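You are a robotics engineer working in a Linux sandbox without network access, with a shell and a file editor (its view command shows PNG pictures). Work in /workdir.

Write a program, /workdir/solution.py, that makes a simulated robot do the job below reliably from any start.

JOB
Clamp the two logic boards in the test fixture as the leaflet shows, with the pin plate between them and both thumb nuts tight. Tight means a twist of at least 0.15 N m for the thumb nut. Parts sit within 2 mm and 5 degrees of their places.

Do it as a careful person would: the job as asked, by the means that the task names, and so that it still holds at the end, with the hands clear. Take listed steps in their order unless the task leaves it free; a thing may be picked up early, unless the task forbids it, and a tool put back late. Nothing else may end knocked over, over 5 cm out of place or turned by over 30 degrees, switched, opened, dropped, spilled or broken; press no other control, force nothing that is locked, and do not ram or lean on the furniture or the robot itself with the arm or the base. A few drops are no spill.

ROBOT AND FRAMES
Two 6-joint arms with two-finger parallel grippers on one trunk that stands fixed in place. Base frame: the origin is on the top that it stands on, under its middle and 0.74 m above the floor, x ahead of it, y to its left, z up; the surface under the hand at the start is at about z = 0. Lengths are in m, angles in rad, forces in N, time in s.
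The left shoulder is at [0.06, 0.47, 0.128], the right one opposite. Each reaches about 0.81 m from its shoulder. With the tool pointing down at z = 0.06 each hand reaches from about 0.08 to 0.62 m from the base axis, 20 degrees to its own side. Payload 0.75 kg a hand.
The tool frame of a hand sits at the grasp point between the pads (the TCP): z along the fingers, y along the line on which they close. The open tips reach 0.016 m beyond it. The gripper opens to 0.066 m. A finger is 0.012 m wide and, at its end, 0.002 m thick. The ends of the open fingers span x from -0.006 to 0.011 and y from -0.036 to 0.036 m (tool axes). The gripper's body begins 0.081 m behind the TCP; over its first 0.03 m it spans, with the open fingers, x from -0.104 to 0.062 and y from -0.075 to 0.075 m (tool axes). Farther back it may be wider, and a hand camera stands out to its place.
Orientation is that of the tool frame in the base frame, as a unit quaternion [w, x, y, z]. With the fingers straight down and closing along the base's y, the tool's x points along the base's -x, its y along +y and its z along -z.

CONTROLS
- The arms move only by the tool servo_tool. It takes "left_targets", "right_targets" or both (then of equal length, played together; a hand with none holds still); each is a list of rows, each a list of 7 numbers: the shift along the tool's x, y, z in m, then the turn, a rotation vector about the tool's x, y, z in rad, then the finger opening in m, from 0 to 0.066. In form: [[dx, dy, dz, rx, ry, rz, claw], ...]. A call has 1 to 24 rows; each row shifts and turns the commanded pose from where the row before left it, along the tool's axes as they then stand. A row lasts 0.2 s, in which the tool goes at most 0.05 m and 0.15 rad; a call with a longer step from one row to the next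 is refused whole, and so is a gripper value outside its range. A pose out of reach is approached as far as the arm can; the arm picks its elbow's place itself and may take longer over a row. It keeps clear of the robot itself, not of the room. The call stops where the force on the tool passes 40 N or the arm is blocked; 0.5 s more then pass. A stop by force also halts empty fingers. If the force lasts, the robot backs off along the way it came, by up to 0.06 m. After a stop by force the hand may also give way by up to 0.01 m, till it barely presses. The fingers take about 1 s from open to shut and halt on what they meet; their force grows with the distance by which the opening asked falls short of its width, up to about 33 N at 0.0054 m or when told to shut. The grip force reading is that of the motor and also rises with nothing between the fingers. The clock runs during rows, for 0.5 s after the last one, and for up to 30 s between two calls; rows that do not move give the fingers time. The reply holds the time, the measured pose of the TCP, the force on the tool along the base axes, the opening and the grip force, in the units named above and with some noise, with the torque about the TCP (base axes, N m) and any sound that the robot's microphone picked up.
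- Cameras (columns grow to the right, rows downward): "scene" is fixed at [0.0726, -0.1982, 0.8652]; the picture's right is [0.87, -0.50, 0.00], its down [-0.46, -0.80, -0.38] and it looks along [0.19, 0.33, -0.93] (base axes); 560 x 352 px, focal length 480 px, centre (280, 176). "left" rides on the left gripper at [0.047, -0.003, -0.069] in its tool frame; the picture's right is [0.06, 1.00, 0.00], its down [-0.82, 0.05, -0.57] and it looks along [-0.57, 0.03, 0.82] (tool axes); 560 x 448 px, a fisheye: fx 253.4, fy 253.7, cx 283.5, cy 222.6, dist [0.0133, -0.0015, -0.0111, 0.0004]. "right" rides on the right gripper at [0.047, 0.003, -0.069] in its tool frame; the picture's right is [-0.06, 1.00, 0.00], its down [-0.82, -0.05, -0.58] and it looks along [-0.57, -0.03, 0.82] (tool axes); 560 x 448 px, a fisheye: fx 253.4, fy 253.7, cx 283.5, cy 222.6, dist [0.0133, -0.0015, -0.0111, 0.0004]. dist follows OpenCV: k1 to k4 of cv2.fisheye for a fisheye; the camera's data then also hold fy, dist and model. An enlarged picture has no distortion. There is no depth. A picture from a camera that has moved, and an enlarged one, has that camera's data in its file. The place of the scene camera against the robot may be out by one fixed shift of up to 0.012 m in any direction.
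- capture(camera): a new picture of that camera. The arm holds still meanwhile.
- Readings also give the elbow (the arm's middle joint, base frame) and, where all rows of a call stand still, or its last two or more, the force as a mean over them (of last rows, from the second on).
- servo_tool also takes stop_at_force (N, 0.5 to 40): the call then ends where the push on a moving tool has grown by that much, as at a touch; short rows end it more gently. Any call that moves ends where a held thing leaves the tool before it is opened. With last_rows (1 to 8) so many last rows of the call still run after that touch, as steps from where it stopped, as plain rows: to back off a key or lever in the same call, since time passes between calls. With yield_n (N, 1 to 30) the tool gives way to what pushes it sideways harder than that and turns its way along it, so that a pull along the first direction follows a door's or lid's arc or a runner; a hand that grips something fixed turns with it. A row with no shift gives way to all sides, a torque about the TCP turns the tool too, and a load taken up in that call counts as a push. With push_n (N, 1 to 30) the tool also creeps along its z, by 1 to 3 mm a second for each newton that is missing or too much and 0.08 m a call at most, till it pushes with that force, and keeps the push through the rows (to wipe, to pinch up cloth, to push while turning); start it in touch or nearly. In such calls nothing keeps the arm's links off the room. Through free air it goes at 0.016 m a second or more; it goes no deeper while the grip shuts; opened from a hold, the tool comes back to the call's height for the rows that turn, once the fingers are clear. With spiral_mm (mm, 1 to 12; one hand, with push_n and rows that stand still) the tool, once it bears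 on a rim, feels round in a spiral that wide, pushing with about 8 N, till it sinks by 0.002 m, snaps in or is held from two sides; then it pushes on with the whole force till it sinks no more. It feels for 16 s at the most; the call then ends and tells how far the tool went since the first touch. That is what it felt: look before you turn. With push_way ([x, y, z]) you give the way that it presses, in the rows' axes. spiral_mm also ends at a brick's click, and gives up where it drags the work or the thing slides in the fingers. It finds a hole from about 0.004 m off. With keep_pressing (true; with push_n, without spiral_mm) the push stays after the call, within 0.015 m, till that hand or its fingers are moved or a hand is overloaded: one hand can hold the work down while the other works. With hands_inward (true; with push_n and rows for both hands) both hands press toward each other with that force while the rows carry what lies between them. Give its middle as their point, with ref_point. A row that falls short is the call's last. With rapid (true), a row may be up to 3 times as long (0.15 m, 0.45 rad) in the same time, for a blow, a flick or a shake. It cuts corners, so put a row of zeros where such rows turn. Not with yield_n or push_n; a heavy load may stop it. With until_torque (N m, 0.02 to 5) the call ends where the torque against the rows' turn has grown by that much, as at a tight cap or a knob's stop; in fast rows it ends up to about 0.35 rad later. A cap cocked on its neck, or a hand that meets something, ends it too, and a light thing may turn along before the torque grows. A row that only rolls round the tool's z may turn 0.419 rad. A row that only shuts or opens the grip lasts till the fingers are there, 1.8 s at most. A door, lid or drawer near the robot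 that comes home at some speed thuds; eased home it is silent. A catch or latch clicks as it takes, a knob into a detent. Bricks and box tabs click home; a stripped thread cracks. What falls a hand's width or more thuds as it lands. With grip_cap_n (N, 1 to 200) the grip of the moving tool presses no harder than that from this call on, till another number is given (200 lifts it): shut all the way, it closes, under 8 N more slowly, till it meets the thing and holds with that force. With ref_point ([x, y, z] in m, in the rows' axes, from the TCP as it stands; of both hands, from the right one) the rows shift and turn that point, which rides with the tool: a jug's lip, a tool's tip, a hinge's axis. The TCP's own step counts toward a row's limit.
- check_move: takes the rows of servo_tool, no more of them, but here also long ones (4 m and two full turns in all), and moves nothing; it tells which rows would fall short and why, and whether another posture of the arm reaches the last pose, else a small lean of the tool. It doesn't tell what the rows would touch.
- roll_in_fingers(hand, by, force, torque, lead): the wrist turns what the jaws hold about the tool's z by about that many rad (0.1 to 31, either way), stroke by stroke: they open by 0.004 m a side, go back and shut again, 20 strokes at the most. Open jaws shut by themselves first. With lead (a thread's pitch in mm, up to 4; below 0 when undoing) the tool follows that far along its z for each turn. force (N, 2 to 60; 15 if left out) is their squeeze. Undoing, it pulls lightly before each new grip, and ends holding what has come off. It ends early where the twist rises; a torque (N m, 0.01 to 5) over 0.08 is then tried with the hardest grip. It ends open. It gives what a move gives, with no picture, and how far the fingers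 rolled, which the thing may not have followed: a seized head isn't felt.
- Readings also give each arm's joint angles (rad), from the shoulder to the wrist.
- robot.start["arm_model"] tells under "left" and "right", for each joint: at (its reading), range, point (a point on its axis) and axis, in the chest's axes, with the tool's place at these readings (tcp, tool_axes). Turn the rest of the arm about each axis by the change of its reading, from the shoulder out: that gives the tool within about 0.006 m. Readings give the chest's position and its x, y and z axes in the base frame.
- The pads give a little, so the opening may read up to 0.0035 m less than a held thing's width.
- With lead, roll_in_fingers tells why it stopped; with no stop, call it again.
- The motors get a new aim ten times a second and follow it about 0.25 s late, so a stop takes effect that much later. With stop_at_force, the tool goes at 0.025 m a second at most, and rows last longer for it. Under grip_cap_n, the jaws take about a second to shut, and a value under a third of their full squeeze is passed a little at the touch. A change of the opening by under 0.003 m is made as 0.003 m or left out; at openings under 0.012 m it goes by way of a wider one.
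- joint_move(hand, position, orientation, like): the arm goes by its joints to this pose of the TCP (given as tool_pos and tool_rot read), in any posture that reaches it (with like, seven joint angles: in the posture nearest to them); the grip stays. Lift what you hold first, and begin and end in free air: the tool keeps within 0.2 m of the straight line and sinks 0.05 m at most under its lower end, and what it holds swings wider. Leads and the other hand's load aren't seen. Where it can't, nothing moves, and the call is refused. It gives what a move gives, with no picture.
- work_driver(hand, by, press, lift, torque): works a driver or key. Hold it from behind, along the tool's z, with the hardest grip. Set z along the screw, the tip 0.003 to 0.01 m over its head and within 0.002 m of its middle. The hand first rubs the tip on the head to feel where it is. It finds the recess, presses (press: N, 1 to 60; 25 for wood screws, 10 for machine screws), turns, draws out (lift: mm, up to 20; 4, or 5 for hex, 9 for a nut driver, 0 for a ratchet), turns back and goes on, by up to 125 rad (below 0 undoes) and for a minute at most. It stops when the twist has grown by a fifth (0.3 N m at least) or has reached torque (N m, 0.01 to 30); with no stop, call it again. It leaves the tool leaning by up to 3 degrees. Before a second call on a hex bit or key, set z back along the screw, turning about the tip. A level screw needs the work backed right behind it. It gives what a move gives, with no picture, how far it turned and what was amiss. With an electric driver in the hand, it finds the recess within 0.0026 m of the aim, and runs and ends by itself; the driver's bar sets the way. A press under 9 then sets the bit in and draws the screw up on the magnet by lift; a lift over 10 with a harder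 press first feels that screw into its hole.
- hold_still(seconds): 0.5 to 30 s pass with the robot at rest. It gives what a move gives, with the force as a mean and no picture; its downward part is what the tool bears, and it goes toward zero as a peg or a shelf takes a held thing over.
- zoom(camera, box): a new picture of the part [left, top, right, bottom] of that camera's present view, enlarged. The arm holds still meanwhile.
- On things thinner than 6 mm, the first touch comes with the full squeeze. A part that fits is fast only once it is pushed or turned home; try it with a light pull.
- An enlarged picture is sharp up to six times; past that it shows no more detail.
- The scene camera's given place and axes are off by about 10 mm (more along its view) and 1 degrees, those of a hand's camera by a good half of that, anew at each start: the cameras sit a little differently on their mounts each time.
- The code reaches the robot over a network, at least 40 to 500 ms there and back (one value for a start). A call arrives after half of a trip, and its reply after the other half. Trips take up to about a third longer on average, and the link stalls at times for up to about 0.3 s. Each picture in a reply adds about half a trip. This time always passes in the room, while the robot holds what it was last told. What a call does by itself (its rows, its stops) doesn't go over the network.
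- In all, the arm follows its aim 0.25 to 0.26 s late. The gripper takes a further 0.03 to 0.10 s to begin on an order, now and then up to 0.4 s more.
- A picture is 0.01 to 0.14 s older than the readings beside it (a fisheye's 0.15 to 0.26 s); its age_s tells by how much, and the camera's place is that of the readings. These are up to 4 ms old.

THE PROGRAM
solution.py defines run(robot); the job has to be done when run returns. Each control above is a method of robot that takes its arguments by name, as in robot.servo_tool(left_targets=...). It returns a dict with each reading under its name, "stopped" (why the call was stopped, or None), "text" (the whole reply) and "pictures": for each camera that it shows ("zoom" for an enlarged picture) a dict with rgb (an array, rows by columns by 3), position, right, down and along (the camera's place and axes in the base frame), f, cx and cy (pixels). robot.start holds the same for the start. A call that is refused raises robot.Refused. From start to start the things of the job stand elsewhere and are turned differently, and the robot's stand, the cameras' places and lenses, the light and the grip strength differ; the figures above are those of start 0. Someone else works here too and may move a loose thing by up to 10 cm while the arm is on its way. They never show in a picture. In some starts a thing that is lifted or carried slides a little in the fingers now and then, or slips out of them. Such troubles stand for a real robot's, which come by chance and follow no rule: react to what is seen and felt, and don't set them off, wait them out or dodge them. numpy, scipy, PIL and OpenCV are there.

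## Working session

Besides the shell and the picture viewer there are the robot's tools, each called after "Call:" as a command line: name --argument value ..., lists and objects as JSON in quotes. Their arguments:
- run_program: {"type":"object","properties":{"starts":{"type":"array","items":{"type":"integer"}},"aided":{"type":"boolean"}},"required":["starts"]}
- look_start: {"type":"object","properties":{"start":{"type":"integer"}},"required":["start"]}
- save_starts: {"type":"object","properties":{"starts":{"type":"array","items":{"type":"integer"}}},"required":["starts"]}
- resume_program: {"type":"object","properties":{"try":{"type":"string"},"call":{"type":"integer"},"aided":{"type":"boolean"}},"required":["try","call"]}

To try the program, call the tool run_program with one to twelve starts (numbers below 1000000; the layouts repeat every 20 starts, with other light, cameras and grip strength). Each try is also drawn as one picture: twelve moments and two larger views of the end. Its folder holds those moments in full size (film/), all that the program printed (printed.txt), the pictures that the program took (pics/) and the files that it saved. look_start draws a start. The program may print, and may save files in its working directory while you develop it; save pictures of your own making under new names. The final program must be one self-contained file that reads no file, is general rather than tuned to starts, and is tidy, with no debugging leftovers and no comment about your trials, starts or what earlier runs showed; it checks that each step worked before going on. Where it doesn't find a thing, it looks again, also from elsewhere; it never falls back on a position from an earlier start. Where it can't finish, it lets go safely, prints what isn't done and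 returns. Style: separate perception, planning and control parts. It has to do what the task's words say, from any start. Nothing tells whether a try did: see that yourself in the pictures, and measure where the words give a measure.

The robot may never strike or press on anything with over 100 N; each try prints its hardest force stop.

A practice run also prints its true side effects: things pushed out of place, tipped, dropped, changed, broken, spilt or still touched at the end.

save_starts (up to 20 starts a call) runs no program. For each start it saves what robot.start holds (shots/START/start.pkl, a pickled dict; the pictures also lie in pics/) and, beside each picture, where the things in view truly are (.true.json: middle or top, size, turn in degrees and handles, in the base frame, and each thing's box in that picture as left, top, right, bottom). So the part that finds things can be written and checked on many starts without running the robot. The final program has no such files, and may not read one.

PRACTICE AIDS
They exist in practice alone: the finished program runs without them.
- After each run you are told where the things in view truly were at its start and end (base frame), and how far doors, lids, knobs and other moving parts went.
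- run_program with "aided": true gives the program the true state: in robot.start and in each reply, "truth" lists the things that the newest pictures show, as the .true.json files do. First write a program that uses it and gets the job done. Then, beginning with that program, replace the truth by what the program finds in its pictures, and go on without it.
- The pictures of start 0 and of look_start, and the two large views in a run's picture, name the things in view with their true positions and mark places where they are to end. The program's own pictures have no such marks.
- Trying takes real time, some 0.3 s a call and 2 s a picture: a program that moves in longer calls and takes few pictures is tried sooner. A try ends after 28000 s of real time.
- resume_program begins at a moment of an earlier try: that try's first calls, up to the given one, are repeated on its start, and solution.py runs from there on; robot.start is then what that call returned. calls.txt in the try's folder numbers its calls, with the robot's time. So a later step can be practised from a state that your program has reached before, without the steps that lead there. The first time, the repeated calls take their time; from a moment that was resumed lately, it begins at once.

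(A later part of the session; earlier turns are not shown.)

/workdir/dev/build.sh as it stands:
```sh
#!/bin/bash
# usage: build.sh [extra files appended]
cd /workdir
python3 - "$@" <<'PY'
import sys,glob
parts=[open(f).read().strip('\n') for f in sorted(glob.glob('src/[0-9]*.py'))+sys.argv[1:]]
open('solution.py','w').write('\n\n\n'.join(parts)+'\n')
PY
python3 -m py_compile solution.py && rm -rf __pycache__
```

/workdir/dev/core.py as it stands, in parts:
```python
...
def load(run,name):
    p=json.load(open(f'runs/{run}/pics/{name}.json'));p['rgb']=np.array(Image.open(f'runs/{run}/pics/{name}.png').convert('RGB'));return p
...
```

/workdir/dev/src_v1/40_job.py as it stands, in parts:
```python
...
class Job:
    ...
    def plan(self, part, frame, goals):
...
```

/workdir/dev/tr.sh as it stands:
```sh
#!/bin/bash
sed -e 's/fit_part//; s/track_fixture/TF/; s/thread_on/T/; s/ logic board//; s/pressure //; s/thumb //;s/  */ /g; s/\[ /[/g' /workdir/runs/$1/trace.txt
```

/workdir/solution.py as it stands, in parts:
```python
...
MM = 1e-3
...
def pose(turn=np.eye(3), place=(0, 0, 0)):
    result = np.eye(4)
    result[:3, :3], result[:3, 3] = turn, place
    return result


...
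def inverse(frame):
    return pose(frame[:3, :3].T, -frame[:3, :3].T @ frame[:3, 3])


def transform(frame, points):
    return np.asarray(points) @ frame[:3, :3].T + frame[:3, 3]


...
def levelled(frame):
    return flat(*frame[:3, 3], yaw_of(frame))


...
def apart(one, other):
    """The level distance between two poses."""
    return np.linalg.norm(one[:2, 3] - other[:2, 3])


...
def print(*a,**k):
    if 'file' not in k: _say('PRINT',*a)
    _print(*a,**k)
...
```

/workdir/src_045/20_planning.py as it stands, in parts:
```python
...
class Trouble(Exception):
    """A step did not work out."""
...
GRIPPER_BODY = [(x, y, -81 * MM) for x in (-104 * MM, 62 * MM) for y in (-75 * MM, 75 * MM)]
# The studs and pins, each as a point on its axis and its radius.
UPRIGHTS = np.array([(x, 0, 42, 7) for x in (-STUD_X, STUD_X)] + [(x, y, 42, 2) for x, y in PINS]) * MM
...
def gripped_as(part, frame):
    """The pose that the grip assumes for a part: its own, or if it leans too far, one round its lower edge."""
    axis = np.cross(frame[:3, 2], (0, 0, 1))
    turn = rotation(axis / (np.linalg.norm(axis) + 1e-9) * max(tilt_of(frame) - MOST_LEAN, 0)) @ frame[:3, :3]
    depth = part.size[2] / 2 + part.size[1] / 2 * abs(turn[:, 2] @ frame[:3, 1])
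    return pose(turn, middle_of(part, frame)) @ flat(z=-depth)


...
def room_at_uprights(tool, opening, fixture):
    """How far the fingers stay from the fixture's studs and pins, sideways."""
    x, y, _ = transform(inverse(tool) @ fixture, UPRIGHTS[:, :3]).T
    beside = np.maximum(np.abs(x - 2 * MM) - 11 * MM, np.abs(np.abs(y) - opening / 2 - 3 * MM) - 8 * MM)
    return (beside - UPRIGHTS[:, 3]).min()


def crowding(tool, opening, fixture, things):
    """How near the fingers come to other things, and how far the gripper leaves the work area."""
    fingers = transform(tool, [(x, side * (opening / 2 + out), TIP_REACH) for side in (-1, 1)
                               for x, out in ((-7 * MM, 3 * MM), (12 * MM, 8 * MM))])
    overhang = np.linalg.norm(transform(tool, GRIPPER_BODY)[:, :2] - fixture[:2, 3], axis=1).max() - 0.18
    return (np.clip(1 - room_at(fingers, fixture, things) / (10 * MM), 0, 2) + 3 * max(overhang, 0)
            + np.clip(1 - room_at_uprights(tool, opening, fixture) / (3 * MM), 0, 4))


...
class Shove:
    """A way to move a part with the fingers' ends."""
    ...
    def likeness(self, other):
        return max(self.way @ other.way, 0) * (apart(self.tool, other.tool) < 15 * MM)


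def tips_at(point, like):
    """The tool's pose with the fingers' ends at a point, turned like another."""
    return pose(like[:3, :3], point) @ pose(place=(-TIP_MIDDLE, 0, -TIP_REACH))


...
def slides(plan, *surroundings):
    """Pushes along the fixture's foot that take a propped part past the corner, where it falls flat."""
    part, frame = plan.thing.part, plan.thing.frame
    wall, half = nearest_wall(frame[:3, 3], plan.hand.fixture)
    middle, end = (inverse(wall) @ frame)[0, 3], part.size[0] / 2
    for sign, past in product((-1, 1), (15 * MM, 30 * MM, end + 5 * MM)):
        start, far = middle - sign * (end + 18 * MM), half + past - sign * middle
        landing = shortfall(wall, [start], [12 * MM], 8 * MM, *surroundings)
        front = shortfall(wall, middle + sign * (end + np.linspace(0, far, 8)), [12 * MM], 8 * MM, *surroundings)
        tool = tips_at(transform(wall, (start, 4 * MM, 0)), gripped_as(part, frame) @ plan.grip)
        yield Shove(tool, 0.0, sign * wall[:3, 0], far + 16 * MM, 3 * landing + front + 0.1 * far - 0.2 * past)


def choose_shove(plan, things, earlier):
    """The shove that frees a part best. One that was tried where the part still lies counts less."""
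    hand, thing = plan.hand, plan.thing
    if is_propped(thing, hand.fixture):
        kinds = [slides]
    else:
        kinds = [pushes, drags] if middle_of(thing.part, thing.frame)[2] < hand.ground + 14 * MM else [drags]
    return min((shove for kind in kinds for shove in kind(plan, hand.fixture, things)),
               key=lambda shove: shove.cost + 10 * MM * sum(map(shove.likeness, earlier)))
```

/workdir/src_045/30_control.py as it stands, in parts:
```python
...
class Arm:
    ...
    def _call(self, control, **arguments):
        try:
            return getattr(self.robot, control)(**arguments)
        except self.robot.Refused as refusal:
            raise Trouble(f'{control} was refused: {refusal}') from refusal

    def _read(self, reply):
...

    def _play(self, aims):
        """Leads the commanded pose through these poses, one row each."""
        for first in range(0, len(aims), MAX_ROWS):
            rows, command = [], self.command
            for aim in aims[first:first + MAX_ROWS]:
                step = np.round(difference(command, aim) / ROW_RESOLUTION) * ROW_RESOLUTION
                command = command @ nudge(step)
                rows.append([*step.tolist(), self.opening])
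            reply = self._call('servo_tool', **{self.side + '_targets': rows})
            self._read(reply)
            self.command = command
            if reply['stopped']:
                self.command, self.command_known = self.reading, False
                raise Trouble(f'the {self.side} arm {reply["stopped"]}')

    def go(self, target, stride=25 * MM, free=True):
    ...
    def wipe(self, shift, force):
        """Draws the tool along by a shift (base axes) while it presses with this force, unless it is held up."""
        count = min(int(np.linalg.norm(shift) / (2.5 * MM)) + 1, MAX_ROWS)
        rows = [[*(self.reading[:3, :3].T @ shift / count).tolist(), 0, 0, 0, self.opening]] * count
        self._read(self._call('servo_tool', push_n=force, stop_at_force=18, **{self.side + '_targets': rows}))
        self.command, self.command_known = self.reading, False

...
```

Call:
run_program --starts '[44004,45005,50014,2,15]' --aided false

```text
start 44004: the program ran to its end; ended at 1170 s after 857 calls; force stops 0; side effects: none; picture: runs/047_start44004/film.png
truly, at the start (base frame, m): green logic board middle [0.235, 0.175, 0.016], turned -104.0 degrees; pin plate middle [0.222, -0.12, 0.017], turned -69.0 degrees; blue logic board middle [0.322, -0.125, 0.016], turned -12.0 degrees; pressure bar middle [0.32, 0.195, 0.018], turned -81.0 degrees; thumb nut middle [0.35, 0.06, 0.014], turned 90.0 degrees; thumb nut middle [0.331, -0.037, 0.014], turned -103.0 degrees; test fixture middle [0.255, 0.025, 0.035], turned -90.0 degrees; grey job board middle [0.28, 0.025, 0.007], turned -90.0 degrees; test fixture leaflet middle [0.541, 0.081, 0.133], turned -83.0 degrees; pencil middle [0.603, -0.369, 0.089], turned -29.0 degrees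; pen middle [0.606, -0.4, 0.075], turned 29.0 degrees; marker pen middle [0.633, -0.368, 0.072], turned 17.0 degrees; pen middle [0.655, -0.371, 0.075], turned -152.0 degrees; pen pot middle [0.631, -0.385, 0.049], turned -90.0 degrees; pen middle [0.629, -0.413, 0.075], turned 91.0 degrees; pencil middle [0.658, -0.4, 0.089], turned 150.0 degrees
truly, at the end (base frame, m): pin plate middle [0.255, 0.025, 0.041], turned -90.0 degrees; blue logic board middle [0.255, 0.024, 0.045], turned -90.0 degrees; pressure bar middle [0.255, 0.025, 0.051], turned -90.0 degrees; thumb nut middle [0.255, 0.077, 0.063], turned -58.0 degrees; thumb nut middle [0.255, -0.027, 0.063], turned -59.0 degrees; pencil middle [0.603, -0.369, 0.089], turned -29.0 degrees; pen middle [0.606, -0.4, 0.075], turned 29.0 degrees; marker pen middle [0.633, -0.368, 0.072], turned 17.0 degrees; pen middle [0.629, -0.413, 0.075], turned 91.0 degrees; pen middle [0.655, -0.371, 0.075], turned -152.0 degrees; test fixture leaflet middle [0.541, 0.081, 0.133], turned -83.0 degrees; pencil middle [0.658, -0.4, 0.089], turned 150.0 degrees; pen pot middle [0.631, -0.385, 0.049], turned -90.0 degrees; duct tape middle [0.6, -0.51, 0.024], turned -90.0 degrees; test fixture middle [0.255, 0.025, 0.035], turned -90.0 degrees; tissue box middle [0.6, 0.555, 0.085], turned -82.0 degrees
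green logic board: INJECTED at 8 -29 3
green logic board: there was no room for the fingers
green logic board: the left arm stopped in row 11 (left hand): the held thing left the tool; the commanded pose is now the measured one
pin plate: INJECTED at 0 -34 0
pin plate: there was no room for the fingers
blue logic board: INJECTED at 0 27 0
blue logic board: there was no room for the fingers
pressure bar: INJECTED at 8 -31 3
pressure bar: there was no room for the fingers
Done: the boards are clamped and both thumb nuts are tight.

start 45005: the program ran to its end; ended at 1245 s after 806 calls; force stops 0; side effects: none; picture: runs/047_start45005/film.png
truly, at the start (base frame, m): green logic board middle [0.185, 0.175, 0.016], turned -104.0 degrees; pin plate middle [0.172, -0.12, 0.017], turned -69.0 degrees; blue logic board middle [0.272, -0.125, 0.016], turned -12.0 degrees; pressure bar middle [0.27, 0.195, 0.018], turned -81.0 degrees; thumb nut middle [0.3, 0.06, 0.014], turned 90.0 degrees; thumb nut middle [0.316, -0.035, 0.014], turned 50.0 degrees; test fixture leaflet middle [0.504, 0.011, 0.133], turned -89.0 degrees; test fixture middle [0.205, 0.025, 0.035], turned -90.0 degrees; grey job board middle [0.23, 0.025, 0.007], turned -90.0 degrees; pencil middle [0.553, -0.369, 0.089], turned -29.0 degrees; marker pen middle [0.583, -0.368, 0.072], turned 17.0 degrees; pen pot middle [0.581, -0.384, 0.049], turned -90.0 degrees; pen middle [0.58, -0.412, 0.075], turned 91.0 degrees; pencil middle [0.608, -0.4, 0.089], turned 150.0 degrees
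truly, at the end (base frame, m): pin plate middle [0.205, 0.025, 0.041], turned -90.0 degrees; blue logic board middle [0.205, 0.026, 0.045], turned -90.0 degrees; pressure bar middle [0.205, 0.025, 0.051], turned -90.0 degrees; thumb nut middle [0.206, 0.077, 0.063], turned -65.0 degrees; thumb nut middle [0.205, -0.027, 0.063], turned 55.0 degrees; pencil middle [0.553, -0.369, 0.089], turned -29.0 degrees; pen middle [0.556, -0.4, 0.075], turned 29.0 degrees; marker pen middle [0.583, -0.368, 0.072], turned 17.0 degrees; pen middle [0.58, -0.412, 0.075], turned 91.0 degrees; pen middle [0.605, -0.371, 0.075], turned -152.0 degrees; pencil middle [0.608, -0.4, 0.089], turned 150.0 degrees; pen pot middle [0.581, -0.384, 0.049], turned -90.0 degrees; tissue box middle [0.55, 0.555, 0.085], turned -82.0 degrees; duct tape middle [0.55, -0.51, 0.024], turned -90.0 degrees; test fixture leaflet middle [0.504, 0.011, 0.133], turned -89.0 degrees; test fixture middle [0.205, 0.025, 0.035], turned -90.0 degrees
green logic board: INJECTED at 0 27 0
green logic board: there was no room for the fingers
green logic board: the left arm stopped in row 3 (left hand): the held thing left the tool; the commanded pose is now the measured one
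pin plate: INJECTED at 12 -40 20
blue logic board: INJECTED at 8 29 3
blue logic board: lost sight of the blue logic board
blue logic board: the left arm stopped in row 15 (left hand): the held thing left the tool; the commanded pose is now the measured one
pressure bar: INJECTED at 12 -35 20
pressure bar: the left arm stopped in row 7 (left hand): the held thing left the tool; the commanded pose is now the measured one
Done: the boards are clamped and both thumb nuts are tight.

start 50014: the program ran to its end; ended at 846 s after 699 calls; force stops 0; side effects: none; picture: runs/047_start50014/film.png
truly, at the start (base frame, m): green logic board middle [0.285, 0.175, 0.016], turned -104.0 degrees; pin plate middle [0.272, -0.12, 0.017], turned -69.0 degrees; blue logic board middle [0.372, -0.125, 0.016], turned -12.0 degrees; pressure bar middle [0.37, 0.195, 0.018], turned -81.0 degrees; thumb nut middle [0.388, 0.051, 0.014], turned 22.0 degrees; thumb nut middle [0.4, -0.01, 0.014], turned 90.0 degrees; test fixture middle [0.305, 0.025, 0.035], turned -90.0 degrees; grey job board middle [0.33, 0.025, 0.007], turned -90.0 degrees; test fixture leaflet middle [0.6, -0.025, 0.133], turned -87.0 degrees; pencil middle [0.653, -0.369, 0.089], turned -29.0 degrees
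truly, at the end (base frame, m): pin plate middle [0.304, 0.026, 0.041], turned -90.0 degrees; blue logic board middle [0.305, 0.026, 0.045], turned -90.0 degrees; pressure bar middle [0.305, 0.026, 0.051], turned -90.0 degrees; thumb nut middle [0.304, 0.078, 0.063], turned -153.0 degrees; thumb nut middle [0.305, -0.026, 0.063], turned 139.0 degrees; pencil middle [0.653, -0.369, 0.089], turned -29.0 degrees; pen middle [0.656, -0.4, 0.075], turned 29.0 degrees; test fixture middle [0.305, 0.026, 0.035], turned -90.0 degrees; pen middle [0.68, -0.412, 0.075], turned 91.0 degrees; marker pen middle [0.683, -0.368, 0.072], turned 17.0 degrees; grey job board middle [0.33, 0.025, 0.007], turned -90.0 degrees; pen pot middle [0.681, -0.384, 0.049], turned -90.0 degrees; pen middle [0.705, -0.371, 0.075], turned -152.0 degrees; pencil middle [0.708, -0.4, 0.089], turned 150.0 degrees; duct tape middle [0.65, -0.51, 0.024], turned -90.0 degrees; tissue box middle [0.65, 0.555, 0.085], turned -82.0 degrees
green logic board: INJECTED at 8 29 3
pin plate: INJECTED at 8 36 3
blue logic board: INJECTED at 8 29 3
pressure bar: INJECTED at 0 29 0
pressure bar: there was no room for the fingers
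Done: the boards are clamped and both thumb nuts are tight.

start 2: the program ran to its end; ended at 1567 s after 1049 calls; force stops 0; side effects: none; picture: runs/047_start2/film.png
truly, at the start (base frame, m): green logic board middle [0.135, 0.125, 0.016], turned -104.0 degrees; pin plate middle [0.122, -0.17, 0.017], turned -69.0 degrees; blue logic board middle [0.222, -0.175, 0.016], turned -12.0 degrees; pressure bar middle [0.22, 0.145, 0.018], turned -81.0 degrees; thumb nut middle [0.256, -0.006, 0.014], turned 159.0 degrees; thumb nut middle [0.25, -0.06, 0.014], turned 90.0 degrees; test fixture leaflet middle [0.44, -0.031, 0.133], turned -92.0 degrees; grey job board middle [0.18, -0.025, 0.007], turned -90.0 degrees; test fixture middle [0.155, -0.025, 0.035], turned -90.0 degrees; pencil middle [0.503, -0.419, 0.089], turned -29.0 degrees; marker pen middle [0.533, -0.418, 0.072], turned 17.0 degrees; pen middle [0.506, -0.45, 0.075], turned 29.0 degrees; pen middle [0.555, -0.421, 0.075], turned -152.0 degrees; pen pot middle [0.531, -0.435, 0.049], turned -90.0 degrees; pencil middle [0.558, -0.45, 0.089], turned 150.0 degrees; pen middle [0.529, -0.463, 0.075], turned 91.0 degrees
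truly, at the end (base frame, m): pin plate middle [0.155, -0.025, 0.041], turned -90.0 degrees; blue logic board middle [0.155, -0.025, 0.045], turned -90.0 degrees; pressure bar middle [0.155, -0.025, 0.051], turned -91.0 degrees; thumb nut middle [0.155, 0.027, 0.063], turned 26.0 degrees; thumb nut middle [0.154, -0.077, 0.063], turned 123.0 degrees; pencil middle [0.503, -0.419, 0.089], turned -29.0 degrees; pen middle [0.506, -0.45, 0.075], turned 29.0 degrees; marker pen middle [0.533, -0.418, 0.072], turned 17.0 degrees; pen middle [0.529, -0.463, 0.075], turned 91.0 degrees; pen middle [0.555, -0.421, 0.075], turned -152.0 degrees; pencil middle [0.558, -0.45, 0.089], turned 150.0 degrees; tissue box middle [0.5, 0.505, 0.085], turned -82.0 degrees; pen pot middle [0.531, -0.435, 0.049], turned -90.0 degrees; test fixture leaflet middle [0.44, -0.031, 0.133], turned -92.0 degrees; duct tape middle [0.5, -0.56, 0.024], turned -90.0 degrees; grey job board middle [0.18, -0.025, 0.007], turned -90.0 degrees
green logic board: INJECTED at 0 -27 0
green logic board: there was no room for the fingers
pin plate: INJECTED at 8 36 3
pin plate: there was no room for the fingers
pin plate: the right arm stopped in row 8 (right hand): the held thing left the tool; the commanded pose is now the measured one
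pin plate: lost sight of the fixture
blue logic board: INJECTED at -10 -18 0
blue logic board: the right arm stopped in row 3 (right hand): the held thing left the tool; the commanded pose is now the measured one
blue logic board: there was no room for the fingers
blue logic board: there was no room for the fingers
blue logic board: there was no room for the fingers
pressure bar: INJECTED at 8 31 3
pressure bar: there was no room for the fingers
thumb nut: the right arm stopped in row 7 (right hand): the held thing left the tool; the commanded pose is now the measured one
Done: the boards are clamped and both thumb nuts are tight.

start 15: the program ran to its end; ended at 900 s after 702 calls; force stops 0; side effects: none; picture: runs/047_start15/film.png
truly, at the start (base frame, m): green logic board middle [0.185, 0.225, 0.016], turned -104.0 degrees; pin plate middle [0.172, -0.07, 0.017], turned -69.0 degrees; blue logic board middle [0.272, -0.075, 0.016], turned -12.0 degrees; pressure bar middle [0.27, 0.245, 0.018], turned -81.0 degrees; thumb nut middle [0.3, 0.11, 0.014], turned 90.0 degrees; thumb nut middle [0.286, 0.017, 0.014], turned -123.0 degrees; test fixture middle [0.205, 0.075, 0.035], turned -90.0 degrees; grey job board middle [0.23, 0.075, 0.007], turned -90.0 degrees; test fixture leaflet middle [0.492, 0.048, 0.133], turned -96.0 degrees; pencil middle [0.553, -0.319, 0.089], turned -29.0 degrees
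truly, at the end (base frame, m): pin plate middle [0.205, 0.075, 0.041], turned -91.0 degrees; blue logic board middle [0.205, 0.075, 0.045], turned -91.0 degrees; pressure bar middle [0.204, 0.075, 0.051], turned -91.0 degrees; thumb nut middle [0.206, 0.127, 0.063], turned -47.0 degrees; thumb nut middle [0.203, 0.023, 0.063], turned 72.0 degrees; pencil middle [0.553, -0.319, 0.089], turned -29.0 degrees; pen middle [0.556, -0.35, 0.075], turned 29.0 degrees; pen middle [0.579, -0.363, 0.075], turned 91.0 degrees; marker pen middle [0.583, -0.318, 0.072], turned 17.0 degrees; pencil middle [0.608, -0.35, 0.089], turned 150.0 degrees; pen middle [0.605, -0.321, 0.075], turned -152.0 degrees; pen pot middle [0.581, -0.335, 0.049], turned -90.0 degrees; duct tape middle [0.55, -0.46, 0.024], turned -90.0 degrees; test fixture leaflet middle [0.492, 0.048, 0.133], turned -96.0 degrees; test fixture middle [0.204, 0.075, 0.035], turned -91.0 degrees; grey job board middle [0.23, 0.075, 0.007], turned -90.0 degrees
green logic board: INJECTED at -10 -18 0
pin plate: INJECTED at -10 -23 0
blue logic board: INJECTED at -10 -18 0
pressure bar: INJECTED at 0 -29 0
pressure bar: lost sight of the pressure bar
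Done: the boards are clamped and both thumb nuts are tight.
```

```bash
cd /workdir && dev/build.sh dev/debug.py dev/place.py && echo built
```

```text
built
```

Call:
run_program --starts '[1,10,13]' --aided false

```text
start 1: the program ran to its end; ended at 1159 s after 912 calls; force stops 0; side effects: none; picture: runs/048_start1/film.png
truly, at the start (base frame, m): green logic board middle [0.185, 0.125, 0.016], turned -104.0 degrees; pin plate middle [0.172, -0.17, 0.017], turned -69.0 degrees; blue logic board middle [0.272, -0.175, 0.016], turned -12.0 degrees; pressure bar middle [0.27, 0.145, 0.018], turned -81.0 degrees; thumb nut middle [0.287, 0.01, 0.014], turned 124.0 degrees; thumb nut middle [0.3, -0.06, 0.014], turned 90.0 degrees; test fixture leaflet middle [0.477, -0.108, 0.133], turned -92.0 degrees; test fixture middle [0.205, -0.025, 0.035], turned -90.0 degrees; grey job board middle [0.23, -0.025, 0.007], turned -90.0 degrees; pencil middle [0.553, -0.419, 0.089], turned -29.0 degrees; pen middle [0.556, -0.45, 0.075], turned 29.0 degrees; marker pen middle [0.583, -0.418, 0.072], turned 17.0 degrees; pen middle [0.605, -0.421, 0.075], turned -152.0 degrees
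truly, at the end (base frame, m): pin plate middle [0.205, -0.025, 0.041], turned -90.0 degrees; blue logic board middle [0.205, -0.025, 0.045], turned -90.0 degrees; pressure bar middle [0.205, -0.025, 0.051], turned -90.0 degrees; thumb nut middle [0.205, 0.027, 0.063], turned 77.0 degrees; thumb nut middle [0.205, -0.077, 0.063], turned 136.0 degrees; pencil middle [0.553, -0.419, 0.089], turned -29.0 degrees; pen middle [0.556, -0.45, 0.075], turned 29.0 degrees; test fixture leaflet middle [0.477, -0.108, 0.133], turned -92.0 degrees; marker pen middle [0.583, -0.418, 0.072], turned 17.0 degrees; pen middle [0.58, -0.462, 0.075], turned 91.0 degrees; tissue box middle [0.55, 0.505, 0.085], turned -82.0 degrees; pen middle [0.605, -0.421, 0.075], turned -152.0 degrees; pencil middle [0.608, -0.45, 0.089], turned 150.0 degrees; pen pot middle [0.581, -0.434, 0.049], turned -90.0 degrees; duct tape middle [0.55, -0.56, 0.024], turned -90.0 degrees; test fixture middle [0.205, -0.025, 0.035], turned -90.0 degrees
green logic board: INJECTED at -45 24 0
pin plate: INJECTED at 20 -42 5
pin plate: it was leaning on the fixture
blue logic board: INJECTED at 62 -22 20
blue logic board: it sits badly in the fingers
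pressure bar: INJECTED at -20 -42 5
pressure bar: it was leaning on the fixture
pressure bar: a pose is out of reach
thumb nut: the left arm stopped in row 7 (left hand): the held thing left the tool; the commanded pose is now the measured one
thumb nut: INJECTED at -52 -26 0
Done: the boards are clamped and both thumb nuts are tight.

start 10: the program ran to its end; ended at 730 s after 494 calls; force stops 0; side effects: fx board is still touched; picture: runs/048_start10/film.png
truly, at the start (base frame, m): green logic board middle [0.135, 0.125, 0.016], turned -104.0 degrees; pin plate middle [0.122, -0.17, 0.017], turned -69.0 degrees; blue logic board middle [0.222, -0.175, 0.016], turned -12.0 degrees; pressure bar middle [0.22, 0.145, 0.018], turned -81.0 degrees; thumb nut middle [0.25, 0.01, 0.014], turned 90.0 degrees; thumb nut middle [0.246, -0.078, 0.014], turned -125.0 degrees; test fixture leaflet middle [0.438, -0.018, 0.133], turned -86.0 degrees; grey job board middle [0.18, -0.025, 0.007], turned -90.0 degrees; test fixture middle [0.155, -0.025, 0.035], turned -90.0 degrees; pencil middle [0.503, -0.419, 0.089], turned -29.0 degrees; marker pen middle [0.533, -0.418, 0.072], turned 17.0 degrees; pen middle [0.555, -0.421, 0.075], turned -152.0 degrees; pen pot middle [0.531, -0.434, 0.049], turned -90.0 degrees; pen middle [0.53, -0.462, 0.075], turned 91.0 degrees; pencil middle [0.558, -0.45, 0.089], turned 150.0 degrees
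truly, at the end (base frame, m): pin plate middle [0.154, -0.024, 0.04], turned -89.0 degrees; blue logic board middle [0.154, -0.025, 0.045], turned -89.0 degrees; pressure bar middle [0.097, -0.017, 0.01], turned -90.0 degrees; thumb nut middle [0.25, 0.01, 0.014], turned 90.0 degrees; thumb nut middle [0.246, -0.078, 0.014], turned -125.0 degrees; test fixture middle [0.154, -0.025, 0.035], turned -89.0 degrees; grey job board middle [0.18, -0.025, 0.007], turned -90.0 degrees; pencil middle [0.503, -0.419, 0.089], turned -29.0 degrees; pen middle [0.506, -0.45, 0.075], turned 29.0 degrees; marker pen middle [0.533, -0.418, 0.072], turned 17.0 degrees; pen middle [0.53, -0.462, 0.075], turned 91.0 degrees; pen middle [0.555, -0.421, 0.075], turned -152.0 degrees; pencil middle [0.558, -0.45, 0.089], turned 150.0 degrees; pen pot middle [0.531, -0.434, 0.049], turned -90.0 degrees; test fixture leaflet middle [0.438, -0.018, 0.133], turned -86.0 degrees; duct tape middle [0.5, -0.56, 0.024], turned -90.0 degrees
green logic board: INJECTED at -45 24 0
green logic board: there was no room for the fingers
green logic board: it was leaning on the fixture
pin plate: INJECTED at 83 0 90
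pin plate: there was no room for the fingers
blue logic board: INJECTED at 45 24 0
blue logic board: there was no room for the fingers
blue logic board: it was leaning on the fixture
pressure bar: INJECTED at -20 -42 5
pressure bar: it was leaning on the fixture
pressure bar: it was leaning on the fixture
pressure bar: servo_tool was refused: row 1 steps farther than a row can; nothing moved
pressure bar: servo_tool was refused: row 1 steps farther than a row can; nothing moved
pressure bar: servo_tool was refused: row 1 steps farther than a row can; nothing moved
pressure bar: servo_tool was refused: row 1 steps farther than a row can; nothing moved
pressure bar: servo_tool was refused: row 1 steps farther than a row can; nothing moved
pressure bar: servo_tool was refused: row 1 steps farther than a row can; nothing moved
pressure bar: servo_tool was refused: row 1 steps farther than a row can; nothing moved
pressure bar: servo_tool was refused: row 1 steps farther than a row can; nothing moved
pressure bar: servo_tool was refused: row 1 steps farther than a row can; nothing moved
Gave up: the pressure bar would not go on. Not done: pressure bar, thumb nut, thumb nut
While clearing the hands: servo_tool was refused: row 1 steps farther than a row can; nothing moved
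While clearing the hands: servo_tool was refused: row 1 steps farther than a row can; nothing moved

start 13: the program ran to its end; ended at 1233 s after 948 calls; force stops 0; side effects: none; picture: runs/048_start13/film.png
truly, at the start (base frame, m): green logic board middle [0.185, 0.175, 0.016], turned -104.0 degrees; pin plate middle [0.172, -0.12, 0.017], turned -69.0 degrees; blue logic board middle [0.272, -0.125, 0.016], turned -12.0 degrees; pressure bar middle [0.27, 0.195, 0.018], turned -81.0 degrees; thumb nut middle [0.3, 0.06, 0.014], turned 90.0 degrees; thumb nut middle [0.316, 0.001, 0.014], turned -115.0 degrees; test fixture leaflet middle [0.486, 0.057, 0.133], turned -94.0 degrees; test fixture middle [0.205, 0.025, 0.035], turned -90.0 degrees; grey job board middle [0.23, 0.025, 0.007], turned -90.0 degrees
truly, at the end (base frame, m): pin plate middle [0.204, 0.024, 0.041], turned -90.0 degrees; blue logic board middle [0.204, 0.024, 0.045], turned -90.0 degrees; pressure bar middle [0.204, 0.023, 0.051], turned -90.0 degrees; thumb nut middle [0.204, 0.075, 0.063], turned -147.0 degrees; thumb nut middle [0.204, -0.029, 0.063], turned -82.0 degrees; pencil middle [0.553, -0.369, 0.089], turned -29.0 degrees; pen middle [0.556, -0.4, 0.075], turned 29.0 degrees; marker pen middle [0.583, -0.368, 0.072], turned 17.0 degrees; pen middle [0.579, -0.413, 0.075], turned 91.0 degrees; pen middle [0.605, -0.371, 0.075], turned -152.0 degrees; pencil middle [0.608, -0.4, 0.089], turned 150.0 degrees; pen pot middle [0.581, -0.385, 0.049], turned -90.0 degrees; test fixture leaflet middle [0.486, 0.057, 0.133], turned -94.0 degrees; duct tape middle [0.55, -0.51, 0.024], turned -90.0 degrees; tissue box middle [0.55, 0.555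, 0.085], turned -82.0 degrees; test fixture middle [0.204, 0.023, 0.035], turned -90.0 degrees
green logic board: INJECTED at -45 -50 0
green logic board: it was leaning on the fixture
pin plate: INJECTED at 45 -50 0
pin plate: it was leaning on the fixture
blue logic board: INJECTED at 80 -25 70
blue logic board: there was no room for the fingers
pressure bar: INJECTED at -45 24 0
pressure bar: there was no room for the fingers
pressure bar: it was leaning on the fixture
pressure bar: there was no room for the fingers
thumb nut: INJECTED at -80 0 0
thumb nut: INJECTED at -52 -26 0
Done: the boards are clamped and both thumb nuts are tight.
```

```bash
cd /workdir && dev/tr.sh 048_start10 | grep -n -B14 -A3 -m1 "refused" | cut -c1-260; cat dev/debug.py | head -70
```

```text
528-[475] l take/make_room/lower step [1.9 0.2 -3.3] miss [-0.8 -0.5 0.3] F [-1. 0.4 0.7] p 0.2 w 0.0
529-[476] l take/make_room/lower step [2. 0.6 -3.8] miss [0.2 0. -0.3] F [-0.2 0.5 1.2] p 0.7 w 0.0
530-[477] l take/make_room/lower step [1.1 0. -3.1] miss [-0.5 -0. -0.3] F [-1.1 -0.6 1.8] p 1.3 w 0.0
531-[478] l take/make_room/lower step [1.7 0.1 -3.2] miss [-1.4 -0.4 1.2] F [-1.8 1.6 7.9] p 7.4 w 0.0
532-[479] TEXT ["left hand out of reach, approached as far as the arm can: row 3 (row 3: the arm would meet the robot's body; short by 0.0 m and 0.0 rad)"]
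533-[480] TEXT ["left hand out of reach, approached as far as the arm can: row 1 (row 1: the arm would meet the robot's body; short by 0.017 m and 0.035 rad)"]
534-[480] l take/make_room/lift step [0. 0. 25.] miss [0.2 -1.8 -24.6] F [0.6 3.3 -0.2] p -0.7 w 0.0
535-PRINT bar: it was leaning on the fixture
536-[481] TEXT ["left hand out of reach, approached as far as the arm can: row 1 (row 1: the arm would meet the robot's body; short by 0.023 m and 0.0 rad)"]
537-[481] l run/run/let_go/rise step [0. 0. 85.2] miss [0.3 -0.6 -85.4] F [-0.6 1.7 0.3] p -0.2 w 0.0
538-[483] TEXT ["left hand out of reach, approached as far as the arm can: row 1 (row 1: the arm would meet the robot's body; short by 0.007 m and 0.017 rad)"]
539-[483] l approach/search/vantages/travel/rise step [0. 0. 85.4] miss [15.6 -0.7 -76.4] F [7.3 1.8 11.6] p 11.1 w 48.8
540-REFUSED servo_tool row 1 steps farther than a row can; nothing moved
541-[483] l approach/search/vantages/travel step [150.6 44.7 258.5] miss [-150.6 -44.7 -258.5] F [7.3 1.8 11.6] p 11.1 w 48.8
542:PRINT bar: servo_tool was refused: row 1 steps farther than a row can; nothing moved
543-REFUSED servo_tool row 1 steps farther than a row can; nothing moved
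544-[483] l run/run/let_go/rise step [0. 0. 76.4] miss [0. 0. -76.4] F [7.3 1.8 11.6] p 11.1 w 48.8
545-PRINT bar: servo_tool was refused: row 1 steps farther than a row can; nothing moved
# ---- development logger (not part of the final program) ----
import pickle as _pickle, traceback as _tb, inspect as _inspect
_LOG=[];_PICS=[];_N=[0];_OUT=open('trace.txt','w')
np.set_printoptions(suppress=True,precision=1,linewidth=200)
def _say(*a): print(*a,file=_OUT,flush=True)
def _d6(a,b): return difference(a,b)/np.repeat([MM,DEG],3)
def _where(): return '/'.join(f.function for f in _inspect.stack(0)[2:7][::-1] if not f.function.startswith(('_','<','w_','persist','move','mount')))
_REPLAY=None
_CALLS=[];_MOVES=[]
def _pack(r): return {**{k:v for k,v in r.items() if k not in('pictures','truth')},'pictures':{c:{**{k:v for k,v in p.items() if k!='rgb'},'png':cv2.imencode('.png',np.asarray(p['rgb'],np.uint8))[1]} for c,p in r.get('pictures',{}).items()}}
def _unpack(r): return {**r,'pictures':{c:{**p,'rgb':cv2.imdecode(p['png'],1)} for c,p in r['pictures'].items()}}
class _Proxy:
    def __init__(s,r):
        s.r=r;s.Refused=r.Refused;s.old=[]
        if _REPLAY:
            calls=_pickle.load(open(f'/workdir/runs/{_REPLAY[0]}/log.pkl','rb'))[2];s.start=_unpack(calls[0][2]);s.old=calls[1:_REPLAY[1]+1]
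        else: s.start=r.start
        _CALLS.append(('start',{},_pack(s.start)))
    def __getattr__(s,n):
        def w_(**k):
            if s.old:
                e=s.old.pop(0);assert e[0]==n,(e[0],n,_N[0]);out=_unpack(e[2])
                if not s.old: _say('=========== live')
            else:
                try: out=getattr(s.r,n)(**k)
                except s.Refused as e: _say('REFUSED',n,e);raise
            _N[0]+=1;_CALLS.append((n,k,_pack(out)))
            extra=[l for l in out['text'].split('\n') if not l.startswith(('chest','left_','right_','clock','left joints','right joints'))]
            if n not in('servo_tool','zoom','capture','joint_move'):
                h=k.get('hand','left');_say(f'[{_N[0]}]',n,k,'->',extra,[out.get(h+x) for x in('_tool_pos','_ft_force','_moment','_grip_width','_joint angles')],out.get('clock'))
            elif n in('servo_tool','joint_move') and extra: _say(f'[{_N[0]}]  TEXT',extra)
            return out
        return w_
_vi=View.__init__
def _view_init(s,picture,gain):
    _vi(s,picture,gain);s.k=len(_PICS);s.call=_N[0]
    ps=_CALLS[-1][2]['pictures'];_PICS.append((next((p for p in ps.values() if np.array_equal(p['position'],picture['position'])),None),gain))
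View.__init__=_view_init
def _wrap(name):
    f=globals()[name]
    def w_(view,*a,**k):
        hid=cv2.imencode('.png',view.hidden)[1];out=f(view,*a,**k)
        args=[x.name if isinstance(x,Part) else [(p.part.name,p.frame) for p in x] if isinstance(x,(list,tuple)) and len(x) and isinstance(x[0],Thing) else list(x) if isinstance(x,list) else x.patches if isinstance(x,Lettering) else x for x in a]
        guess=a[1][0] if name=='fit_part' else next(x for x in a if isinstance(x,np.ndarray))
        _LOG.append((name,view.k,hid,args,k,(out.frame,out.support,out.share),_where()))
        _say(f'  #{len(_LOG)-1} pic{view.k}@{view.call} {_where()}:{name} {args[0] if name=="fit_part" else ""} {_d6(guess,out.frame)} n={out.support} share={out.share:.2f}')
        return out
    globals()[name]=w_
for _n in ('fit_part','track_fixture','acquire_fixture','find_tool'): _wrap(_n)
_go=Arm.go
def _go2(s,target,*a,**k):
    r0=s.reading;q0=s.joints
    try:
        _go(s,target,*a,**k);_MOVES.append((s.side,_where(),q0,s.chain.solve(target),s.chain.follow(s.command,s.joints),s.joints,np.hypot(*(s.reading[:2,3]-s.chain.shoulder[:2])),s.reading,target,k.get('free',True),s.force))
    finally: _say(f'[{_N[0]}] {s.side[0]} {_where()} step {gap(r0,target)[:3]*1e3} miss {gap(target,s.reading)[:3]*1e3} F {s.force} p {s.pressing:.1f} w {s.width*1e3:.1f}')
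Arm.go=_go2
_so=Arm.set_opening
def _so2(s,*a,**k):
    _so(s,*a,**k);_say(f'[{_N[0]}] {s.side[0]} opening {a} -> {s.width*1e3:.1f} g {_CALLS[-1][2][s.side+"_grasp_force"]} F {s.force}')
Arm.set_opening=_so2
_sight=Bench.sight
def _sight2(s,hand,part,*a,**k):
    f=_sight(s,hand,part,*a,**k);rel=inverse(hand.fixture)@f
    _say(f'  == {part.name} in fixture {rel[:3,3]*1e3} tilt {rel[:2,2]/DEG} yaw {yaw_of(rel)/DEG:.1f} | fixture {hand.fixture[:3,3]*1e3} {yaw_of(hand.fixture)/DEG:.1f} lean {rotation_vector(hand.lean)/DEG} | in hand {(inverse(hand.tool)@f)[:3,3]*1e3}')
    return f
Bench.sight=_sight2
_roll=Arm.roll
def _roll2(s,angle,*a,**k):
    out=_roll(s,angle,*a,**k)
    _say(f'[{_N[0]}] {s.side[0]} {_where()} roll {angle:.2f} -> q6 {s.wrist:.2f} twist {s.twist:.3f} pos {s.reading[:3,3]*1e3} F {s.force} w {s.width*1e3:.1f}');return out
```

```bash
cd /workdir && dev/build.sh && python3 - <<'EOF'
import pickle,sys,importlib.util,numpy as np
spec=importlib.util.spec_from_file_location('s','solution.py');S=importlib.util.module_from_spec(spec);sys.modules['s']=S;spec.loader.exec_module(S)
calls=pickle.load(open('runs/048_start10/log.pkl','rb'))[2]
np.set_printoptions(suppress=True,precision=3)
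print([k for k in calls[479][2]])
for i in (466,470,478,479,480,481,482,483):
    n,k,r=calls[i]
    w,x,y,z=r['left_tool_rot'];T=S.pose(S.Rotation.from_quat([x,y,z,w]).as_matrix(),r['left_tool_pos'])
    rows=k.get('left_targets')
    print(i,n,len(rows) if rows else '',r['clock'],r['stopped'],T[:3,3],'x',T[:3,0],'z',T[:3,2],'body',S.transform(T,S.GRIPPER_BODY)[:,:2].round(3).tolist() if i==479 else '')
print(calls[480][2]['text'][:300])
EOF
rm -rf __pycache__; grep -l "out of reach, appr" runs/*/trace.txt | tr '\n' ' '; grep -h "out of reach, appr" runs/*/trace.txt | sed 's/.*(row [0-9]*: //; s/; short.*//' | sort | uniq -c; sed -n 476,484p runs/048_start10/calls.txt
```

```text
['stopped', 'text', 'clock', 'left_tool_pos', 'left_tool_rot', 'left_ft_force', 'left_moment', 'left_grip_width', 'left_grasp_force', 'left_joint angles', 'left_elbow', 'left hand out of reach, approached as far as the arm can', 'right_tool_pos', 'right_tool_rot', 'right_ft_force', 'right_moment', 'right_grip_width', 'right_grasp_force', 'right_joint angles', 'right_elbow', "left joints allow a turn about the tool's z of", 'chest position', 'chest axes', 'pictures']
466 servo_tool 3 705.1 None [ 0.098 -0.009  0.104] x [-0.039  0.999 -0.037] z [-0.06  -0.039 -0.997] body 
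470 servo_tool 6 710.9 None [0.092 0.075 0.052] x [-0.045  0.998 -0.036] z [ 0.285 -0.022 -0.958] body 
478 servo_tool 3 721.9 None [0.092 0.074 0.022] x [-0.039  0.999 -0.039] z [ 0.287 -0.026 -0.957] body 
479 servo_tool 24 723.6 None [0.093 0.059 0.022] x [-0.039  0.999 -0.023] z [ 0.291 -0.011 -0.957] body [[0.002, -0.048], [0.146, -0.041], [-0.004, 0.118], [0.139, 0.125]]
480 servo_tool 5 724.5 None [0.094 0.057 0.023] x [-0.04   0.999 -0.029] z [ 0.291 -0.016 -0.957] body 
481 servo_tool 9 725.4 None [0.094 0.056 0.022] x [-0.04   0.999 -0.029] z [ 0.291 -0.016 -0.957] body 
482 joint_move  726.4 None [0.094 0.056 0.022] x [-0.038  0.999 -0.03 ] z [ 0.29  -0.018 -0.957] body 
483 servo_tool 9 727.3 None [0.109 0.055 0.032] x [-0.049  0.998 -0.043] z [ 0.307 -0.026 -0.951] body 
clock: 724.5
left_tool_pos: [0.0936, 0.0569, 0.0227]
left_tool_rot: [0.112, 0.684, 0.715, 0.096]
left_ft_force: [0.6, 3.3, -0.2]
left_moment: [-0.04, -0.01, -0.05]
left_grip_width: 0.0
left_grasp_force: 21.9
left_joint angles: [1.63, 0.374, 0.0, 1.806, -0.354, 0.993, 0.304]
left_elbow: [0.0501, 0.30
runs/042_start10/trace.txt runs/047_start2/trace.txt runs/048_start10/trace.txt      10 the arm would meet the robot's body
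476 719.3 s servo_tool
477 720.6 s servo_tool
478 721.9 s servo_tool
479 723.6 s servo_tool
480 724.5 s servo_tool
481 725.4 s servo_tool
482 726.4 s joint_move
483 727.3 s servo_tool
```

```bash
cd /workdir && for r in 042_start10 047_start2; do dev/tr.sh $r | grep -A1 "out of reach, appr" | cut -c1-190 | head -12; echo; done; python3 - <<'EOF'
p='src/30_control.py';s=open(p).read()
s=s.replace('''    def _play(self, aims):
''','''    def _servo(self, rows, **options):
        """Plays rows. If they fall short, as they do next to the trunk, the arm backs away from it and up."""
        reply = self._call('servo_tool', **{self.side + '_targets': rows}, **options)
        self._read(reply)
        if any(name.startswith(self.side + ' hand out of reach') for name in reply):
            away = np.r_[self.reading[:2, 3] / np.hypot(*self.reading[:2, 3]), 1.5] * 3 * MM
            rows = [[*(self.reading[:3, :3].T @ away).tolist(), 0, 0, 0, self.opening]] * 3
            self._read(self._call('servo_tool', **{self.side + '_targets': rows}))
            return 'fell short'
        return reply['stopped']

    def _play(self, aims):
''',1)
s=s.replace('''            reply = self._call('servo_tool', **{self.side + '_targets': rows})
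            self._read(reply)
            self.command = command
            if reply['stopped']:
                self.command, self.command_known = self.reading, False
                raise Trouble(f'the {self.side} arm {reply["stopped"]}')
''','''            stopped = self._servo(rows)
            self.command = command
            if stopped:
                self.command, self.command_known = self.reading, False
                raise Trouble(f'the {self.side} arm {stopped}')
''',1)
s=s.replace('''        self._read(self._call('servo_tool', push_n=force, stop_at_force=18, **{self.side + '_targets': rows}))
''','''        self._servo(rows, push_n=force, stop_at_force=18)
''',1)
s=s.replace('''        except self.robot.Refused as refusal:
''','''        except self.robot.Refused as refusal:
            self.command, self.command_known = self.reading, False
''',1)
open(p,'w').write(s)

p='src/20_planning.py';s=open(p).read()
s=s.replace('''# The studs and pins, each as''','''TRUNK_ROOM = 30 * MM        # round the base's axis
# The studs and pins, each as''',1)
s=s.replace('''def crowding(tool, opening, fixture, things):
    """How near the fingers come to other things, and how far the gripper leaves the work area."""
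''','''def into_trunk(tool):
    """How far the gripper's body reaches into the room that the trunk needs."""
    low, high = np.min(GRIPPER_BODY, 0), np.max(GRIPPER_BODY, 0)
    axis = transform(inverse(tool), (0, 0, transform(tool, (0, 0, low[2]))[2]))
    return max(TRUNK_ROOM - np.maximum(low - axis, axis - high)[:2].max(), 0)


def crowding(tool, opening, fixture, things):
    """How near the fingers come to other things and the gripper to the trunk, and how far it leaves the work area."""
''',1)
s=s.replace('''            + np.clip(1 - room_at_uprights(tool, opening, fixture) / (3 * MM), 0, 4))
''','''            + np.clip(1 - room_at_uprights(tool, opening, fixture) / (3 * MM), 0, 4) + into_trunk(tool) / (10 * MM))
''',1)
s=s.replace('''        return max(self.way @ other.way, 0) * (apart(self.tool, other.tool) < 15 * MM)
''','''        return max(self.way @ other.way, 0) * (apart(self.tool, other.tool) < 15 * MM)

    def into_trunk(self):
        return max(into_trunk(pose(place=far * self.way) @ self.tool) for far in np.linspace(0, self.length, 4))
''',1)
s=s.replace('''        tool = tips_at(transform(wall, (start, 4 * MM, 0)), gripped_as(part, frame) @ plan.grip)
        yield Shove(tool, 0.0, sign * wall[:3, 0], far + 16 * MM, 3 * landing + front + 0.1 * far - 0.2 * past)
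''','''        cost = 3 * landing + front + 0.1 * far - 0.2 * past
        for stance, beside in ((gripped_as(part, frame), 4 * MM), (levelled(frame), 11 * MM)):
            tool = tips_at(transform(wall, (start, beside, 0)), stance @ plan.grip)
            yield Shove(tool, 0.0, sign * wall[:3, 0], far + 16 * MM, cost + 2 * beside)
''',1)
s=s.replace('''key=lambda shove: shove.cost + 10 * MM * sum(map(shove.likeness, earlier)))''','''key=lambda shove: shove.cost + 2 * shove.into_trunk() + 10 * MM * sum(map(shove.likeness, earlier)))''',1)
open(p,'w').write(s)
EOF
dev/build.sh; awk 'length>120' solution.py; python3 dev/firstplan.py solution.py; rm -rf __pycache__
```

```text
[429] TEXT ["right hand out of reach, approached as far as the arm can: row 3 (row 3: the arm would meet the robot's body; short by 0.003 m and 0.0 rad)"]
[430] r take/make_room/lift step [0. 0. 25.] miss [-0.5 4.8 3.4] F [-0.4 0. -2.5] p -3.3 w 0.0
--
[455] TEXT ["left hand out of reach, approached as far as the arm can: row 9 (row 9: the arm would meet the robot's body; short by 0.004 m and 0.0 rad)"]
[456] l take/make_room/lift step [0. 0. 25.] miss [1. 0.1 9.3] F [0.2 0.1 -1.9] p -3.2 w 0.0
--
[479] TEXT ["left hand out of reach, approached as far as the arm can: row 1 (row 1: the arm would meet the robot's body; short by 0.003 m and 0.0 rad)"]
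[480] l take/make_room/lift step [0. 0. 25.] miss [1. -0.5 3. ] F [-0.2 -0.7 -0.9] p -1.0 w 0.0
--
[503] TEXT ["left hand out of reach, approached as far as the arm can: row 7 (row 7: the arm would meet the robot's body; short by 0.002 m and 0.0 rad)"]
[504] l take/make_room/lift step [0. 0. 25.] miss [-1.5 0.5 6.8] F [0.7 -0.1 -2.2] p -4.2 w 0.0

[395] TEXT ["left hand out of reach, approached as far as the arm can: row 8 (row 8: the arm would meet the robot's body; short by 0.001 m and 0.0 rad)"]
[396] l take/make_room/lift step [0. 0. 25.] miss [-9.3 -3.1 7.7] F [-1.1 -0.3 -2.1] p -2.2 w 0.0

(0.255, 0.025) l yaw 180 x   0 pitch   0 | r yaw   0 x   0 pitch   0 | r yaw   0 x   0 pitch   0 | l yaw 180 x   0 pitch   0
(0.205, -0.025) l yaw 180 x   0 pitch   0 | r yaw   0 x   0 pitch   0 | r yaw   0 x   0 pitch   0 | l yaw 180 x   0 pitch   0
(0.155, -0.025) l yaw 180 x   0 pitch   0 | r yaw   0 x   0 pitch   0 | r yaw   0 x   0 pitch   0 | l yaw 180 x   0 pitch   0
(0.205, 0.025) l yaw 180 x   0 pitch   0 | r yaw   0 x   0 pitch   0 | r yaw   0 x   0 pitch   0 | l yaw 180 x   0 pitch   0
(0.155, 0.025) l yaw 180 x   0 pitch   0 | r yaw   0 x   0 pitch   0 | r yaw   0 x   0 pitch   0 | l yaw 180 x   0 pitch   0
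(0.255, -0.025) l yaw 180 x   0 pitch   0 | r yaw   0 x   0 pitch   0 | r yaw   0 x   0 pitch   0 | l yaw 180 x   0 pitch   0
(0.305, 0.025) l yaw 180 x   0 pitch   0 | r yaw   0 x   0 pitch   0 | r yaw   0 x   0 pitch   0 | l yaw 180 x   0 pitch   0
(0.205, 0.075) l yaw 180 x   0 pitch   0 | r yaw   0 x   0 pitch   0 | r yaw   0 x   0 pitch   0 | l yaw 180 x   0 pitch   0
```

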